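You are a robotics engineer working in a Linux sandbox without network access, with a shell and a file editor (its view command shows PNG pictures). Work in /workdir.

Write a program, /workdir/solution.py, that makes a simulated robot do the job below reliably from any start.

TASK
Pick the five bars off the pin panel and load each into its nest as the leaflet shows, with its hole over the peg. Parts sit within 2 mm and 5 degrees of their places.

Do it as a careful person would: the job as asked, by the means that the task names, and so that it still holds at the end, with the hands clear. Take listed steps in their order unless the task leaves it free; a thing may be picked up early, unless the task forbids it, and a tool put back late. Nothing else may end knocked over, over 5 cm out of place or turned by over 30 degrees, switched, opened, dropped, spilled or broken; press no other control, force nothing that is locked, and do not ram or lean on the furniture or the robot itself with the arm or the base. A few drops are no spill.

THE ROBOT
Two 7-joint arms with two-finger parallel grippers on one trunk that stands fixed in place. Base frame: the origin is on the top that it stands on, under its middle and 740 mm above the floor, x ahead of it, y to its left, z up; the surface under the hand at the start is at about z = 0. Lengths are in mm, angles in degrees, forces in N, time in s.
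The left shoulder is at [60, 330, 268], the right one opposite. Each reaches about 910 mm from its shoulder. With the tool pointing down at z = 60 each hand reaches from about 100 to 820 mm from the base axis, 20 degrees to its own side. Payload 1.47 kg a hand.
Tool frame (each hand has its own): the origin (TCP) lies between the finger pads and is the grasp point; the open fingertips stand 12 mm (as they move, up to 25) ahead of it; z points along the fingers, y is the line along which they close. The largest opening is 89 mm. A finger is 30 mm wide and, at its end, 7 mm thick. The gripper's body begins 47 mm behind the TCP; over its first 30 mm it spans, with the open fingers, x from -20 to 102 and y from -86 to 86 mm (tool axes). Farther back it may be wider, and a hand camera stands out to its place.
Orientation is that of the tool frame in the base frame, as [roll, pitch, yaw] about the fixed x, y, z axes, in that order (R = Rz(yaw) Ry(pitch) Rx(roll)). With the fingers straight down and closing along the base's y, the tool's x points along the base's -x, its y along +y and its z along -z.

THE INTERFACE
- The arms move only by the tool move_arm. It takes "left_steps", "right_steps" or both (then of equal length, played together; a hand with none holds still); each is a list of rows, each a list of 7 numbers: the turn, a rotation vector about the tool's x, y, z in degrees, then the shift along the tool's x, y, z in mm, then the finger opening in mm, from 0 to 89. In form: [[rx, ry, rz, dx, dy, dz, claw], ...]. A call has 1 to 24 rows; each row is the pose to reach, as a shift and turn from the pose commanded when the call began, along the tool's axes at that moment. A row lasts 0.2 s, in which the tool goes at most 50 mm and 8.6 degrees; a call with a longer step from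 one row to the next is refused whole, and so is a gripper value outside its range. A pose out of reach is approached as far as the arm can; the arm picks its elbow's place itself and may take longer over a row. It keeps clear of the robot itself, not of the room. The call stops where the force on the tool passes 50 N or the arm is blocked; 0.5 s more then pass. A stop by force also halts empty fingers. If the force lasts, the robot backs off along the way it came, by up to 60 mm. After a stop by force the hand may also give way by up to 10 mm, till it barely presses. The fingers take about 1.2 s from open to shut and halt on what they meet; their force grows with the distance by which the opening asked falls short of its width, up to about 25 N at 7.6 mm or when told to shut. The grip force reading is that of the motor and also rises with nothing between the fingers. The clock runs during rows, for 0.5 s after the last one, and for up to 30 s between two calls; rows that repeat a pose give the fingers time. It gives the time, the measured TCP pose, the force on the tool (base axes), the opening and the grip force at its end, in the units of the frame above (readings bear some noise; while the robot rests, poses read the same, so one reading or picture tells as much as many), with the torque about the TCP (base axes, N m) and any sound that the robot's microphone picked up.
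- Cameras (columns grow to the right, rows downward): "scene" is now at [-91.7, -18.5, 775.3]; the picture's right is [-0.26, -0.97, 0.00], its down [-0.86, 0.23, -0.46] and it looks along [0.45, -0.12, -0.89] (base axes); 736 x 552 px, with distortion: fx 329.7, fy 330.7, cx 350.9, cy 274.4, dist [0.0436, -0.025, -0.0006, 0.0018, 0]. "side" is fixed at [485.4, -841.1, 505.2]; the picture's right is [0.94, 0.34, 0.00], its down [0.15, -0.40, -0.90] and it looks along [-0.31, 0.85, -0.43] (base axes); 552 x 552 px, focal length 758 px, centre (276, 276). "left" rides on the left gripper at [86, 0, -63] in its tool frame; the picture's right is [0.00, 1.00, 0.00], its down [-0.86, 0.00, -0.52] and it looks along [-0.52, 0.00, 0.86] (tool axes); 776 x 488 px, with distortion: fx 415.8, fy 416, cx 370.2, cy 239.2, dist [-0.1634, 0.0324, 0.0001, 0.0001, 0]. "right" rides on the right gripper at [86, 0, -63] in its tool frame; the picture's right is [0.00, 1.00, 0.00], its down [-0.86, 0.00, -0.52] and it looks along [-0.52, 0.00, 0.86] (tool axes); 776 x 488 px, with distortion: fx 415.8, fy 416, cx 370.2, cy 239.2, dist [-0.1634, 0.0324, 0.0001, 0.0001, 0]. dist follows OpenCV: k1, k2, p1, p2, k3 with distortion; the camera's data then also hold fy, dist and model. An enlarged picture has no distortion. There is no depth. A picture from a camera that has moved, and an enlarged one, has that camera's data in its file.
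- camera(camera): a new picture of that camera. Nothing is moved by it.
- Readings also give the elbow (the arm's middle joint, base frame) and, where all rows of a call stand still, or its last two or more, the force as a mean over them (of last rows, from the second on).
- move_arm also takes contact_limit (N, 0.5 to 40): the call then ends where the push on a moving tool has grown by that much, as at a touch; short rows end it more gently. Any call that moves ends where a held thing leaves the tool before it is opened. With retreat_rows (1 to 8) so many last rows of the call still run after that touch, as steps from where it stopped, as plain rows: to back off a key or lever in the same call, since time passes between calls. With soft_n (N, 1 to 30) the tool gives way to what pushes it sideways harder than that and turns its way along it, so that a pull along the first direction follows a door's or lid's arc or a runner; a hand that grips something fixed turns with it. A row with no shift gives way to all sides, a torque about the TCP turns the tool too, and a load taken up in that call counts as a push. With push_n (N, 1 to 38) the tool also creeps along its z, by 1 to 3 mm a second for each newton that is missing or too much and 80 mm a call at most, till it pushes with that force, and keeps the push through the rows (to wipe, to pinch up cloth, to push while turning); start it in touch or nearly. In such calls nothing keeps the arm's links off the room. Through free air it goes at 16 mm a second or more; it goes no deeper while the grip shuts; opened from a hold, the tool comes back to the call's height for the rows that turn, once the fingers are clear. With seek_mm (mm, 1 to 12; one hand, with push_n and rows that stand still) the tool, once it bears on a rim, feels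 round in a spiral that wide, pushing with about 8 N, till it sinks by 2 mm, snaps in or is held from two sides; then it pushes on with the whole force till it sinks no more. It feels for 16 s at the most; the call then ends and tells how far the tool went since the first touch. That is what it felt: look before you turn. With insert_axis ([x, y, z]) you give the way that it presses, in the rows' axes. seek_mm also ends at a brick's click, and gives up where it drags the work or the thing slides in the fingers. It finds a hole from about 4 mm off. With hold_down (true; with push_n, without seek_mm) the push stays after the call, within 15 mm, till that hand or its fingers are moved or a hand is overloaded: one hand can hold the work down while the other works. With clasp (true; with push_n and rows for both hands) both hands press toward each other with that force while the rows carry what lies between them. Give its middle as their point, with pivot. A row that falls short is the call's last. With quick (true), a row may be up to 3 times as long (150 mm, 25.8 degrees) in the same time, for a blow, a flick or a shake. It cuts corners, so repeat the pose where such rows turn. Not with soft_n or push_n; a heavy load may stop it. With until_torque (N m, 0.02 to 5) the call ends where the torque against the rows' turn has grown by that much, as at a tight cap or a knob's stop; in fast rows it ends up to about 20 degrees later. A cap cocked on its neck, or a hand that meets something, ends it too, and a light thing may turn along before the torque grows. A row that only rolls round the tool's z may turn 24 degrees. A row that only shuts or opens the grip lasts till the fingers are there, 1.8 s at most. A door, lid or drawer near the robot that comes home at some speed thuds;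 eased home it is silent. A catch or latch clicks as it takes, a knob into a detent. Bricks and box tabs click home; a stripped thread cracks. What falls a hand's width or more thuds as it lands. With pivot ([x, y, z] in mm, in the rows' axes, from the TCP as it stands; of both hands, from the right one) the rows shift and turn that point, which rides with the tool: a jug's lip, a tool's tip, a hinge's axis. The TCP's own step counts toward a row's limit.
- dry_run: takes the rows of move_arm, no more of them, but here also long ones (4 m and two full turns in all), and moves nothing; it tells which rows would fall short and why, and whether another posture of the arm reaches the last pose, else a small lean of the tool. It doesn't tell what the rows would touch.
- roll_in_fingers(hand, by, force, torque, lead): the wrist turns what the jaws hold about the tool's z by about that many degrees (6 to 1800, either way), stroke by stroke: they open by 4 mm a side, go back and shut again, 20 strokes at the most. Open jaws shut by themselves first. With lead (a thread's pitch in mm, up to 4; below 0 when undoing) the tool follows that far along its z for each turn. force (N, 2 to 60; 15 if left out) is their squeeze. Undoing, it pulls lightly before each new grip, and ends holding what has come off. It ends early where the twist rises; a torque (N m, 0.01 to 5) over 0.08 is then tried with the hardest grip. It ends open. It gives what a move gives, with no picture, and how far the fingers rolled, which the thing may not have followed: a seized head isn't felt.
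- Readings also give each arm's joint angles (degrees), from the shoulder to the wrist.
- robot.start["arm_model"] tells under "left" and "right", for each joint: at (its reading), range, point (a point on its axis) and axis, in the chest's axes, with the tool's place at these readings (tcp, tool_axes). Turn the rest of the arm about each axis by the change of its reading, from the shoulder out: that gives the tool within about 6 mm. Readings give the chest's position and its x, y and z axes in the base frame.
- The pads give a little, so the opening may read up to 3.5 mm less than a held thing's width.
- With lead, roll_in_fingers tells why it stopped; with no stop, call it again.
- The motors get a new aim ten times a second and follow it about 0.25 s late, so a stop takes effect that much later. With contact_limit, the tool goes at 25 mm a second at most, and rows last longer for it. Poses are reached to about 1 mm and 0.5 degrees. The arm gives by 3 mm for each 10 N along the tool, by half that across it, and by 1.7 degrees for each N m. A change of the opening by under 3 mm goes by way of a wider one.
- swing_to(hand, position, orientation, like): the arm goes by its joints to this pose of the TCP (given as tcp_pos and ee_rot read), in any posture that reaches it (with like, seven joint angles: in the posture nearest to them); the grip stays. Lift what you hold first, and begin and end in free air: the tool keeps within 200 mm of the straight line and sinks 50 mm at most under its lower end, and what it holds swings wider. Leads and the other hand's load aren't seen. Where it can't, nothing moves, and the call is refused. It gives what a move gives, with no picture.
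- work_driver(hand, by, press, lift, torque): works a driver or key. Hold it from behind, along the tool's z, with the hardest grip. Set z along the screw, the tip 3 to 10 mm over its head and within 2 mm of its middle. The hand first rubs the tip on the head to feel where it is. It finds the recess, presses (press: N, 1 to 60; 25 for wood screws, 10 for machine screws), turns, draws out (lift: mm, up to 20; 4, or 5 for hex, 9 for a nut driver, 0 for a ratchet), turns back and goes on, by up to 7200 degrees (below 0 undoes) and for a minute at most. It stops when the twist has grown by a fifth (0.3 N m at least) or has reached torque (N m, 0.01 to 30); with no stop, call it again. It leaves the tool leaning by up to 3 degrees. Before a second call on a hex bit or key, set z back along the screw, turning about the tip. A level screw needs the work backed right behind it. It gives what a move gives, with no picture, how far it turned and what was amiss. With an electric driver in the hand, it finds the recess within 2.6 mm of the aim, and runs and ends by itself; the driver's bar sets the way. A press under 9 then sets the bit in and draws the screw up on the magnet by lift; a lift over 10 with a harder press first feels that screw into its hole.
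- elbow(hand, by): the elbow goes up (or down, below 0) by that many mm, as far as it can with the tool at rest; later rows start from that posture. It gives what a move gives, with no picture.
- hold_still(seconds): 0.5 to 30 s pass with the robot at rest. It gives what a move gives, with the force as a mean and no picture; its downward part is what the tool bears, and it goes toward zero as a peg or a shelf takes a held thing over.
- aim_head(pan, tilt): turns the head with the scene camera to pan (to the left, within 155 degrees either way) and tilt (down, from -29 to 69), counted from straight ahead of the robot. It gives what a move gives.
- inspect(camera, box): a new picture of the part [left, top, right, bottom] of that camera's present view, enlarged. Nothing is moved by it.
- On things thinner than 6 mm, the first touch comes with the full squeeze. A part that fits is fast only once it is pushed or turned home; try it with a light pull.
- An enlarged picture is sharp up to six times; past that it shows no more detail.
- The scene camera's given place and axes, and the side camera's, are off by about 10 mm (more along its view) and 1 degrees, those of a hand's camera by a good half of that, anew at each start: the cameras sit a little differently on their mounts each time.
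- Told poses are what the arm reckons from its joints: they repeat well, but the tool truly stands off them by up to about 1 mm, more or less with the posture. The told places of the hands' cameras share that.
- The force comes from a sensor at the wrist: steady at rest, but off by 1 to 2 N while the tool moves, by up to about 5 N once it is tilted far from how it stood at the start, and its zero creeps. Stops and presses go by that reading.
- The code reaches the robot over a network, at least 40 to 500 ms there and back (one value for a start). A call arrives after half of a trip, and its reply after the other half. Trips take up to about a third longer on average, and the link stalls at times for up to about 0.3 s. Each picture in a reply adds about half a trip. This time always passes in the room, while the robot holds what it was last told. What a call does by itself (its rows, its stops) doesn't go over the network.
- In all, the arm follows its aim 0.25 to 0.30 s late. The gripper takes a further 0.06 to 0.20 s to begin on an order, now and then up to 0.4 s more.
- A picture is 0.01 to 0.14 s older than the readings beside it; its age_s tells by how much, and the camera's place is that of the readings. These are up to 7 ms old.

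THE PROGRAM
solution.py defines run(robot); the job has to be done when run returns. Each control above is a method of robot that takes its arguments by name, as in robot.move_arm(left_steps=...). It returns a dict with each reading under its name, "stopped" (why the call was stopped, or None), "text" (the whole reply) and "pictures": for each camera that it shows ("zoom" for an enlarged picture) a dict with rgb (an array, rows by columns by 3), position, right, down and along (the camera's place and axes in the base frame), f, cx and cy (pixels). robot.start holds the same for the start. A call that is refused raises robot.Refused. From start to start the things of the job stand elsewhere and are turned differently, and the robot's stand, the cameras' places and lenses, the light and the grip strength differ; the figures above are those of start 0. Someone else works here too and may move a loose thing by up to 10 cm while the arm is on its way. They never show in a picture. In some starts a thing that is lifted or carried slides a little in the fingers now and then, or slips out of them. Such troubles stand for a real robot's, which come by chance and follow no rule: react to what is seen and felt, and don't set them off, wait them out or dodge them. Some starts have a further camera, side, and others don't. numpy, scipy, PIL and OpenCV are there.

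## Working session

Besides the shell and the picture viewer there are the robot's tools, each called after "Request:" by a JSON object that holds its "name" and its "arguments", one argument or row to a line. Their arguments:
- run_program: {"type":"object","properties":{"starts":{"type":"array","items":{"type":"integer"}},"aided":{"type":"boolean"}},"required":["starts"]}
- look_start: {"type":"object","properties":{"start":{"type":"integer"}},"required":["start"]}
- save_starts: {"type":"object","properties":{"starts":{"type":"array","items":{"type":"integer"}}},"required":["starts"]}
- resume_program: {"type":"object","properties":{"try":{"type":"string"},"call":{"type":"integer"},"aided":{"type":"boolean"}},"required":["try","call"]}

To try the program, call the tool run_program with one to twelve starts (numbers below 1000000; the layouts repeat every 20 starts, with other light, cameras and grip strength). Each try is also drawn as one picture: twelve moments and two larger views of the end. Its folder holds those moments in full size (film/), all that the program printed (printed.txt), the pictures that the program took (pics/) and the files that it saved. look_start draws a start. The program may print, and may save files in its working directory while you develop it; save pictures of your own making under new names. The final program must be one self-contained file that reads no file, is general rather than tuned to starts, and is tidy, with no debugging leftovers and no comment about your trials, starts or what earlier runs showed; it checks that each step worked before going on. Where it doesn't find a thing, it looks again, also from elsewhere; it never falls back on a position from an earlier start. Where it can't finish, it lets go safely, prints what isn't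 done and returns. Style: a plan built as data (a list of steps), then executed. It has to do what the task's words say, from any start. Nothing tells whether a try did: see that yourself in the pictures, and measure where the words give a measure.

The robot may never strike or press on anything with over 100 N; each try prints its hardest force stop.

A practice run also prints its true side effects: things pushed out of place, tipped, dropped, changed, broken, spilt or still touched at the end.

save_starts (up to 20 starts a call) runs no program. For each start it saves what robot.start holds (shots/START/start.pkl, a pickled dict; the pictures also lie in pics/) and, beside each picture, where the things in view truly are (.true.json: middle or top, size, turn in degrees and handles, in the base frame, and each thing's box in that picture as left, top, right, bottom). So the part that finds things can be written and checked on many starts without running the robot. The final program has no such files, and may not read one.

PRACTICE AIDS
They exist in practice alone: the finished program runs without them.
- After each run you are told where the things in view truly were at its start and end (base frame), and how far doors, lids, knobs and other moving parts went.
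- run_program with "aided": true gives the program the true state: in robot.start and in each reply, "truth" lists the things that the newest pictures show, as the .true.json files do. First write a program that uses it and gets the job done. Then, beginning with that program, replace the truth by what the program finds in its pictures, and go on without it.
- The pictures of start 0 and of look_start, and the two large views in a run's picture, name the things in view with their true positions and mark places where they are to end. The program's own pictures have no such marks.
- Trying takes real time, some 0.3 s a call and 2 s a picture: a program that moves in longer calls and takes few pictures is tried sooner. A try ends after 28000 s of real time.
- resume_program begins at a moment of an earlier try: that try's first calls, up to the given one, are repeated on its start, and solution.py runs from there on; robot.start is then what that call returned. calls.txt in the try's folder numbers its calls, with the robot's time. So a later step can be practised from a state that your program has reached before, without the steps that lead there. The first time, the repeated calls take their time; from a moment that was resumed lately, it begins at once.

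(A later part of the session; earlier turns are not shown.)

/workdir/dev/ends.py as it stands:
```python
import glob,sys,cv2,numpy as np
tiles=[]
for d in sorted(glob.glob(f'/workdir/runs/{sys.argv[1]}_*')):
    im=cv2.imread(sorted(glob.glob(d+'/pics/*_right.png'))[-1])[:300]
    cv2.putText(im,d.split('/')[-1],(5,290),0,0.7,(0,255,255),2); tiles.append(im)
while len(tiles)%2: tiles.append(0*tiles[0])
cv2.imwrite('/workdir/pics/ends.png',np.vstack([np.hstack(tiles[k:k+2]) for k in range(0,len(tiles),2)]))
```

View /workdir/pics/ends.png

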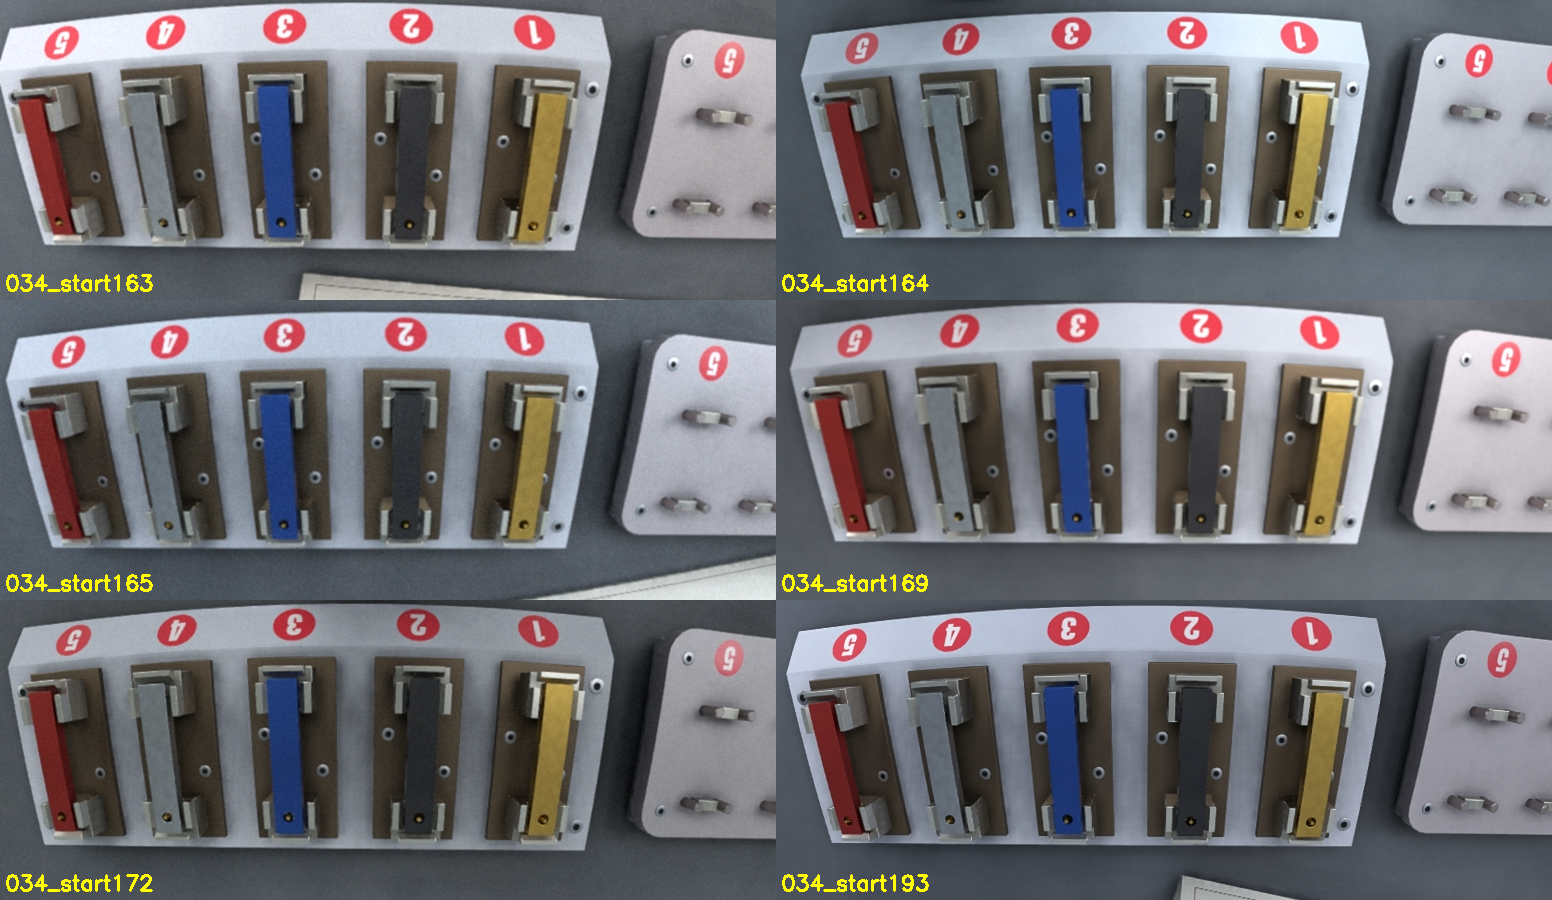

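Request:
{"name": "run_program", "arguments": {
  "starts": [167,168,174,175,176,177]
}}

```text
start 167: the program ran to its end; ended at 414 s after 283 calls; force stops 0; side effects: none; picture: runs/035_start167/film.png
truly, at the start (base frame, mm): drilled brass bar middle [145.0, -137.0, 27.0], turned 125.0 degrees; drilled black bar middle [67.0, -81.0, 33.0], turned -45.0 degrees; drilled blue bar middle [239.0, -251.0, 33.0], turned -45.0 degrees; drilled steel bar middle [120.0, -113.0, 34.0], turned 135.0 degrees; drilled red bar middle [178.0, -190.0, 27.0], turned 140.0 degrees; leaflet middle [431.0, -134.0, 133.0], turned -59.0 degrees
truly, at the end (base frame, mm): drilled brass bar middle [328.0, -316.0, 49.0], turned -45.0 degrees; drilled black bar middle [370.0, -358.0, 49.0], turned -45.0 degrees; drilled blue bar middle [413.0, -401.0, 49.0], turned -45.0 degrees; drilled steel bar middle [455.0, -443.0, 49.0], turned -45.0 degrees; drilled red bar middle [497.0, -485.0, 49.0], turned -45.0 degrees; leaflet middle [431.0, -134.0, 133.0], turned -59.0 degrees
all five bars are in their nests

start 168: the program ran to its end; ended at 406 s after 295 calls; force stops 0; side effects: none; picture: runs/035_start168/film.png
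truly, at the start (base frame, mm): drilled brass bar middle [163.0, -156.0, 34.0], turned 135.0 degrees; drilled black bar middle [96.0, -102.0, 27.0], turned -49.0 degrees; drilled blue bar middle [247.0, -242.0, 34.0], turned -43.0 degrees; drilled steel bar middle [143.0, -118.0, 27.0], turned 130.0 degrees; drilled red bar middle [198.0, -175.0, 27.0], turned 138.0 degrees; leaflet middle [431.0, -63.0, 133.0], turned -45.0 degrees
truly, at the end (base frame, mm): drilled brass bar middle [328.0, -316.0, 49.0], turned -45.0 degrees; drilled black bar middle [370.0, -359.0, 49.0], turned -45.0 degrees; drilled blue bar middle [412.0, -401.0, 49.0], turned -45.0 degrees; drilled steel bar middle [455.0, -443.0, 49.0], turned -45.0 degrees; drilled red bar middle [498.0, -486.0, 49.0], turned -45.0 degrees; leaflet middle [431.0, -63.0, 133.0], turned -45.0 degrees
all five bars are in their nests

start 174: the program ran to its end; ended at 539 s after 321 calls; force stops 0; side effects: none; picture: runs/035_start174/film.png
truly, at the start (base frame, mm): drilled brass bar middle [218.0, -4.0, 27.0], turned 87.0 degrees; drilled black bar middle [205.0, 95.0, 34.0], turned -90.0 degrees; drilled blue bar middle [215.0, -120.0, 27.0], turned -98.0 degrees; drilled steel bar middle [205.0, 35.0, 34.0], turned 90.0 degrees; drilled red bar middle [217.0, -63.0, 27.0], turned 86.0 degrees; leaflet middle [519.0, -314.0, 133.0], turned -74.0 degrees
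truly, at the end (base frame, mm): drilled brass bar middle [208.0, -255.0, 49.0], turned -90.0 degrees; drilled black bar middle [209.0, -315.0, 49.0], turned -90.0 degrees; drilled blue bar middle [207.0, -375.0, 49.0], turned -90.0 degrees; drilled steel bar middle [208.0, -435.0, 49.0], turned -90.0 degrees; drilled red bar middle [208.0, -495.0, 49.0], turned -90.0 degrees; leaflet middle [519.0, -314.0, 133.0], turned -74.0 degrees
all five bars are in their nests

start 175: the program ran to its end; ended at 350 s after 223 calls; force stops 0; side effects: none; picture: runs/035_start175/film.png
truly, at the start (base frame, mm): drilled brass bar middle [205.0, 75.0, 34.0], turned 90.0 degrees; drilled black bar middle [205.0, 195.0, 34.0], turned -90.0 degrees; drilled blue bar middle [205.0, -45.0, 34.0], turned -90.0 degrees; drilled steel bar middle [205.0, 135.0, 34.0], turned 90.0 degrees; drilled red bar middle [192.0, 14.0, 32.0], turned 84.0 degrees; leaflet middle [459.0, -221.0, 133.0], turned -99.0 degrees
truly, at the end (base frame, mm): drilled brass bar middle [209.0, -155.0, 49.0], turned -90.0 degrees; drilled black bar middle [208.0, -215.0, 49.0], turned -90.0 degrees; drilled blue bar middle [209.0, -275.0, 49.0], turned -90.0 degrees; drilled steel bar middle [207.0, -335.0, 49.0], turned -90.0 degrees; drilled red bar middle [208.0, -395.0, 49.0], turned -90.0 degrees; leaflet middle [459.0, -221.0, 133.0], turned -99.0 degrees
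all five bars are in their nests

start 176: the program ran to its end; ended at 335 s after 237 calls; force stops 0; side effects: none; picture: runs/035_start176/film.png
truly, at the start (base frame, mm): drilled brass bar middle [163.0, -156.0, 34.0], turned 135.0 degrees; drilled black bar middle [78.0, -71.0, 34.0], turned -45.0 degrees; drilled blue bar middle [247.0, -240.0, 34.0], turned -45.0 degrees; drilled steel bar middle [120.0, -113.0, 34.0], turned 135.0 degrees; drilled red bar middle [200.0, -173.0, 27.0], turned 139.0 degrees; leaflet middle [502.0, -209.0, 133.0], turned -55.0 degrees
truly, at the end (base frame, mm): drilled brass bar middle [328.0, -316.0, 49.0], turned -45.0 degrees; drilled black bar middle [370.0, -358.0, 49.0], turned -45.0 degrees; drilled blue bar middle [412.0, -401.0, 49.0], turned -45.0 degrees; drilled steel bar middle [455.0, -444.0, 49.0], turned -45.0 degrees; drilled red bar middle [497.0, -486.0, 49.0], turned -45.0 degrees; leaflet middle [502.0, -209.0, 133.0], turned -55.0 degrees
all five bars are in their nests

start 177: the program ran to its end; ended at 357 s after 232 calls; force stops 0; side effects: none; picture: runs/035_start177/film.png
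truly, at the start (base frame, mm): drilled brass bar middle [207.0, -25.0, 34.0], turned 90.0 degrees; drilled black bar middle [205.0, 95.0, 34.0], turned -90.0 degrees; drilled blue bar middle [205.0, -145.0, 34.0], turned -90.0 degrees; drilled steel bar middle [207.0, 62.0, 27.0], turned 87.0 degrees; drilled red bar middle [205.0, -85.0, 34.0], turned 90.0 degrees; leaflet middle [435.0, -251.0, 133.0], turned -85.0 degrees
truly, at the end (base frame, mm): drilled brass bar middle [208.0, -255.0, 49.0], turned -90.0 degrees; drilled black bar middle [208.0, -314.0, 49.0], turned -90.0 degrees; drilled blue bar middle [208.0, -375.0, 49.0], turned -90.0 degrees; drilled steel bar middle [208.0, -435.0, 49.0], turned -90.0 degrees; drilled red bar middle [209.0, -495.0, 49.0], turned -90.0 degrees; leaflet middle [435.0, -251.0, 133.0], turned -85.0 degrees
all five bars are in their nests
```

```bash
cd /workdir; python dev/ends.py 035; md5sum solution.py
```

```text
c5fb90c996a4e2b40490d614c76ac149  solution.py
```

View /workdir/pics/ends.png

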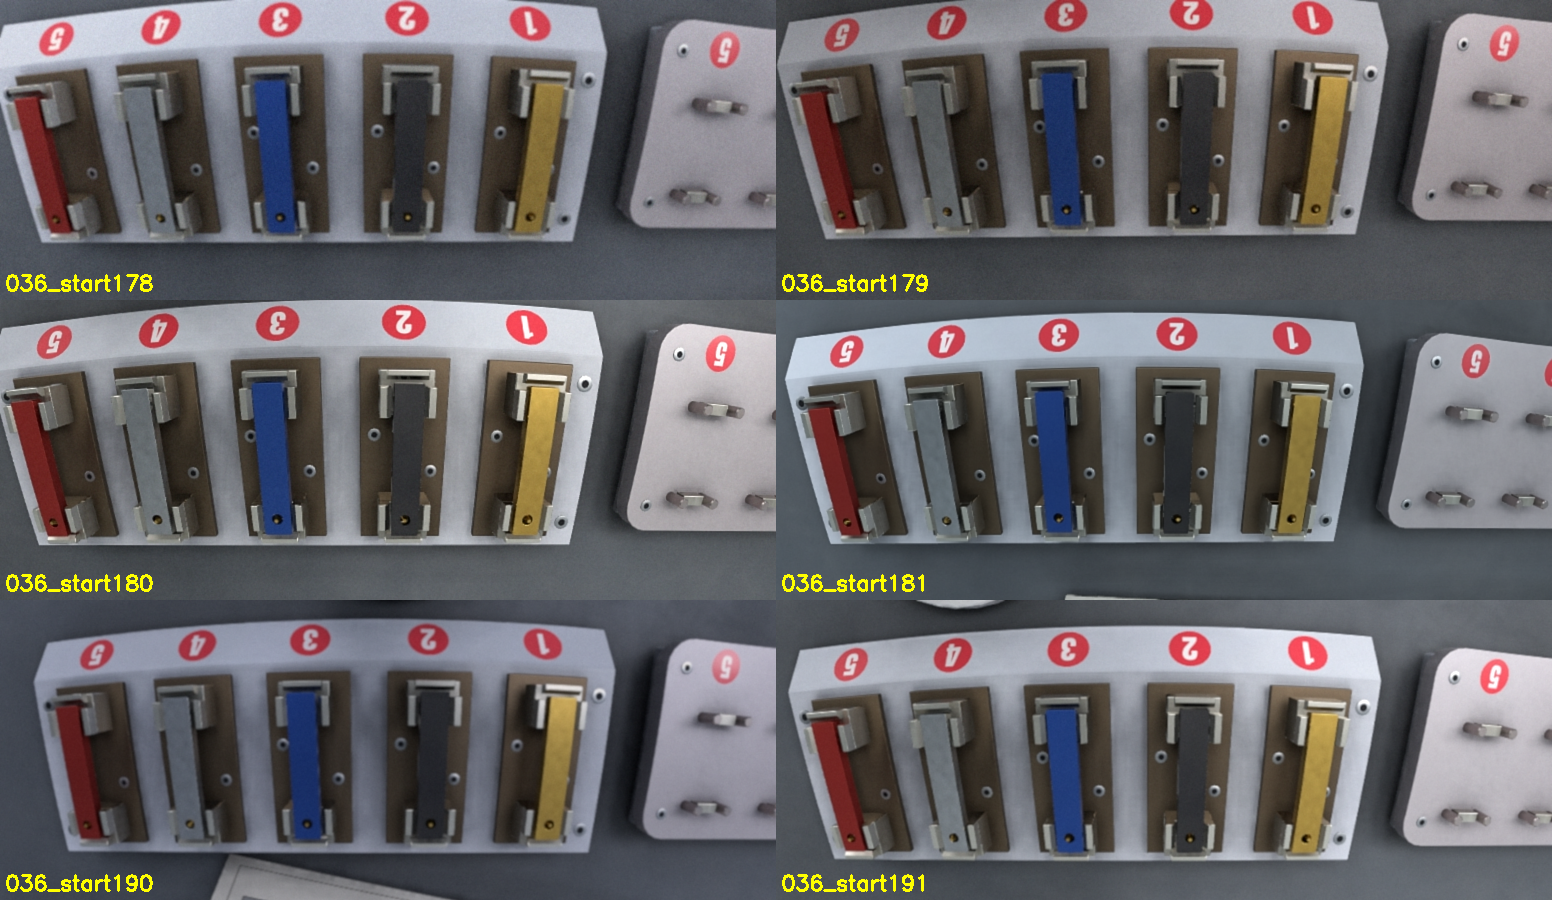

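Request:
{"name": "run_program", "arguments": {
  "starts": [178,179,180,181,190,191]
}}

```text
start 178: the program ran to its end; ended at 357 s after 258 calls; force stops 0; side effects: none; picture: runs/036_start178/film.png
truly, at the start (base frame, mm): drilled brass bar middle [189.0, -167.0, 27.0], turned 129.0 degrees; drilled black bar middle [95.0, -97.0, 27.0], turned -58.0 degrees; drilled blue bar middle [216.0, -229.0, 27.0], turned -46.0 degrees; drilled steel bar middle [138.0, -126.0, 27.0], turned 138.0 degrees; drilled red bar middle [205.0, -198.0, 34.0], turned 135.0 degrees; leaflet middle [462.0, -107.0, 133.0], turned -40.0 degrees
truly, at the end (base frame, mm): drilled brass bar middle [328.0, -316.0, 49.0], turned -45.0 degrees; drilled black bar middle [370.0, -358.0, 49.0], turned -45.0 degrees; drilled blue bar middle [413.0, -401.0, 49.0], turned -45.0 degrees; drilled steel bar middle [455.0, -443.0, 49.0], turned -45.0 degrees; drilled red bar middle [498.0, -486.0, 49.0], turned -45.0 degrees; leaflet middle [462.0, -107.0, 133.0], turned -40.0 degrees
all five bars are in their nests

start 179: the program ran to its end; ended at 616 s after 336 calls; force stops 0; side effects: none; picture: runs/036_start179/film.png
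truly, at the start (base frame, mm): drilled brass bar middle [188.0, 53.0, 27.0], turned 87.0 degrees; drilled black bar middle [205.0, 195.0, 34.0], turned -90.0 degrees; drilled blue bar middle [210.0, -18.0, 27.0], turned -96.0 degrees; drilled steel bar middle [215.0, 107.0, 27.0], turned 86.0 degrees; drilled red bar middle [205.0, 15.0, 34.0], turned 90.0 degrees; leaflet middle [481.0, -74.0, 133.0], turned -103.0 degrees
truly, at the end (base frame, mm): drilled brass bar middle [208.0, -155.0, 49.0], turned -90.0 degrees; drilled black bar middle [209.0, -215.0, 49.0], turned -90.0 degrees; drilled blue bar middle [208.0, -275.0, 49.0], turned -90.0 degrees; drilled steel bar middle [208.0, -335.0, 49.0], turned -90.0 degrees; drilled red bar middle [208.0, -396.0, 49.0], turned -90.0 degrees; leaflet middle [481.0, -74.0, 133.0], turned -103.0 degrees
the black bar does not lie where it was put; trying again
the steel bar has left the fingers; trying again
all five bars are in their nests

start 180: the program ran to its end; ended at 374 s after 246 calls; force stops 0; side effects: none; picture: runs/036_start180/film.png
truly, at the start (base frame, mm): drilled brass bar middle [209.0, 98.0, 27.0], turned 87.0 degrees; drilled black bar middle [205.0, 195.0, 34.0], turned -90.0 degrees; drilled blue bar middle [205.0, -45.0, 34.0], turned -90.0 degrees; drilled steel bar middle [205.0, 135.0, 34.0], turned 90.0 degrees; drilled red bar middle [201.0, 37.0, 27.0], turned 90.0 degrees; leaflet middle [521.0, -167.0, 133.0], turned -96.0 degrees
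truly, at the end (base frame, mm): drilled brass bar middle [208.0, -155.0, 49.0], turned -90.0 degrees; drilled black bar middle [209.0, -215.0, 49.0], turned -90.0 degrees; drilled blue bar middle [208.0, -275.0, 49.0], turned -90.0 degrees; drilled steel bar middle [208.0, -335.0, 49.0], turned -90.0 degrees; drilled red bar middle [209.0, -396.0, 49.0], turned -90.0 degrees; leaflet middle [521.0, -167.0, 133.0], turned -96.0 degrees
the steel bar has left the fingers; trying again
the brass bar has left the fingers; trying again
all five bars are in their nests

start 181: the program ran to its end; ended at 423 s after 229 calls; force stops 0; side effects: none; picture: runs/036_start181/film.png
truly, at the start (base frame, mm): drilled brass bar middle [161.0, -158.0, 34.0], turned 135.0 degrees; drilled black bar middle [102.0, -79.0, 27.0], turned -43.0 degrees; drilled blue bar middle [247.0, -240.0, 34.0], turned -45.0 degrees; drilled steel bar middle [120.0, -113.0, 34.0], turned 135.0 degrees; drilled red bar middle [222.0, -212.0, 27.0], turned 136.0 degrees; leaflet middle [427.0, -114.0, 133.0], turned -49.0 degrees
truly, at the end (base frame, mm): drilled brass bar middle [328.0, -316.0, 49.0], turned -45.0 degrees; drilled black bar middle [371.0, -359.0, 49.0], turned -45.0 degrees; drilled blue bar middle [412.0, -402.0, 49.0], turned -45.0 degrees; drilled steel bar middle [455.0, -443.0, 49.0], turned -45.0 degrees; drilled red bar middle [498.0, -486.0, 49.0], turned -45.0 degrees; leaflet middle [427.0, -114.0, 133.0], turned -49.0 degrees
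all five bars are in their nests

start 190: the program ran to its end; ended at 482 s after 339 calls; force stops 0; side effects: none; picture: runs/036_start190/film.png
truly, at the start (base frame, mm): drilled brass bar middle [203.0, 0.0, 27.0], turned 86.0 degrees; drilled black bar middle [205.0, 95.0, 34.0], turned -90.0 degrees; drilled blue bar middle [198.0, -120.0, 27.0], turned -82.0 degrees; drilled steel bar middle [192.0, 55.0, 27.0], turned 85.0 degrees; drilled red bar middle [190.0, -50.0, 27.0], turned 92.0 degrees; leaflet middle [411.0, -251.0, 133.0], turned -103.0 degrees
truly, at the end (base frame, mm): drilled brass bar middle [208.0, -255.0, 49.0], turned -90.0 degrees; drilled black bar middle [208.0, -315.0, 49.0], turned -90.0 degrees; drilled blue bar middle [208.0, -375.0, 49.0], turned -90.0 degrees; drilled steel bar middle [208.0, -435.0, 49.0], turned -90.0 degrees; drilled red bar middle [208.0, -495.0, 49.0], turned -90.0 degrees; leaflet middle [411.0, -251.0, 133.0], turned -103.0 degrees
all five bars are in their nests

start 191: the program ran to its end; ended at 455 s after 294 calls; force stops 0; side effects: none; picture: runs/036_start191/film.png
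truly, at the start (base frame, mm): drilled brass bar middle [215.0, 99.0, 27.0], turned 97.0 degrees; drilled black bar middle [192.0, 178.0, 27.0], turned -76.0 degrees; drilled blue bar middle [205.0, -45.0, 34.0], turned -90.0 degrees; drilled steel bar middle [205.0, 135.0, 34.0], turned 90.0 degrees; drilled red bar middle [191.0, -5.0, 27.0], turned 94.0 degrees; leaflet middle [465.0, -152.0, 133.0], turned -104.0 degrees
truly, at the end (base frame, mm): drilled brass bar middle [208.0, -156.0, 49.0], turned -90.0 degrees; drilled black bar middle [208.0, -215.0, 49.0], turned -90.0 degrees; drilled blue bar middle [208.0, -274.0, 49.0], turned -90.0 degrees; drilled steel bar middle [208.0, -335.0, 49.0], turned -90.0 degrees; drilled red bar middle [208.0, -395.0, 49.0], turned -90.0 degrees; leaflet middle [465.0, -152.0, 133.0], turned -104.0 degrees
all five bars are in their nests
```

```bash
cd /workdir; md5sum solution.py runs/03[456]_*/solution.py | awk '{print $1}' | sort | uniq -c; python dev/ends.py 036; for d in runs/03[456]_*; do echo "$(basename $d) slips=$(grep -c 'has left the fingers' $d/printed.txt) other=$(grep -v -e 'has left the fingers' -e 'all five bars' $d/printed.txt | cut -c1-70 | tr '\n' '|')"; done; grep -n -E "\bopen\(|pickle|truth|debug|TODO" solution.py; grep -n "print(" solution.py
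```

```text
     19 c5fb90c996a4e2b40490d614c76ac149
034_start163 slips=0 other=
034_start164 slips=1 other=
034_start165 slips=3 other=
034_start169 slips=4 other=stopped in row 1 (right hand): the held thing left the tool; the comma|stopped in row 1 (right hand): the held thing left the tool; the comma|
034_start172 slips=2 other=stopped in row 1 (right hand): the held thing left the tool; the comma|
034_start193 slips=0 other=
035_start167 slips=0 other=
035_start168 slips=0 other=
035_start174 slips=0 other=
035_start175 slips=0 other=
035_start176 slips=0 other=
035_start177 slips=0 other=
036_start178 slips=0 other=
036_start179 slips=1 other=the black bar does not lie where it was put; trying again|
036_start180 slips=2 other=
036_start181 slips=0 other=
036_start190 slips=0 other=
036_start191 slips=0 other=
1743:                print(f"{setback}; trying again")
1804:            print(f"could not {step.what}: {trouble}")
1819:        print(f"NOT DONE: the {colour} bar is not in its nest")
1821:        print("all five bars are in their nests" + ("" if checked else ", but they could not be checked at the end"))
```

View /workdir/pics/ends.png

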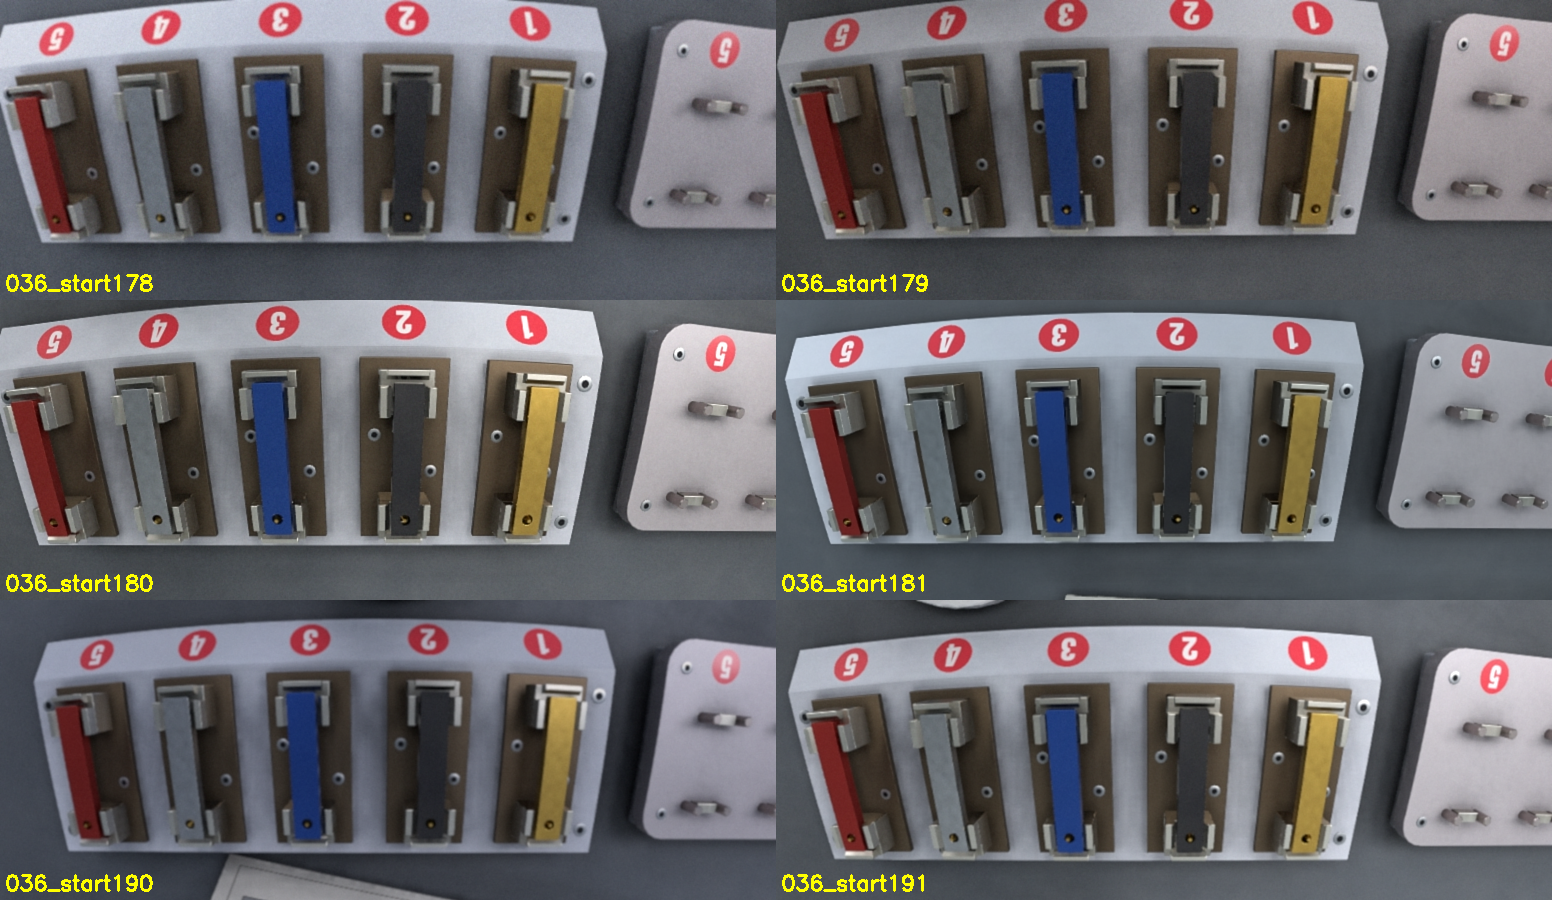

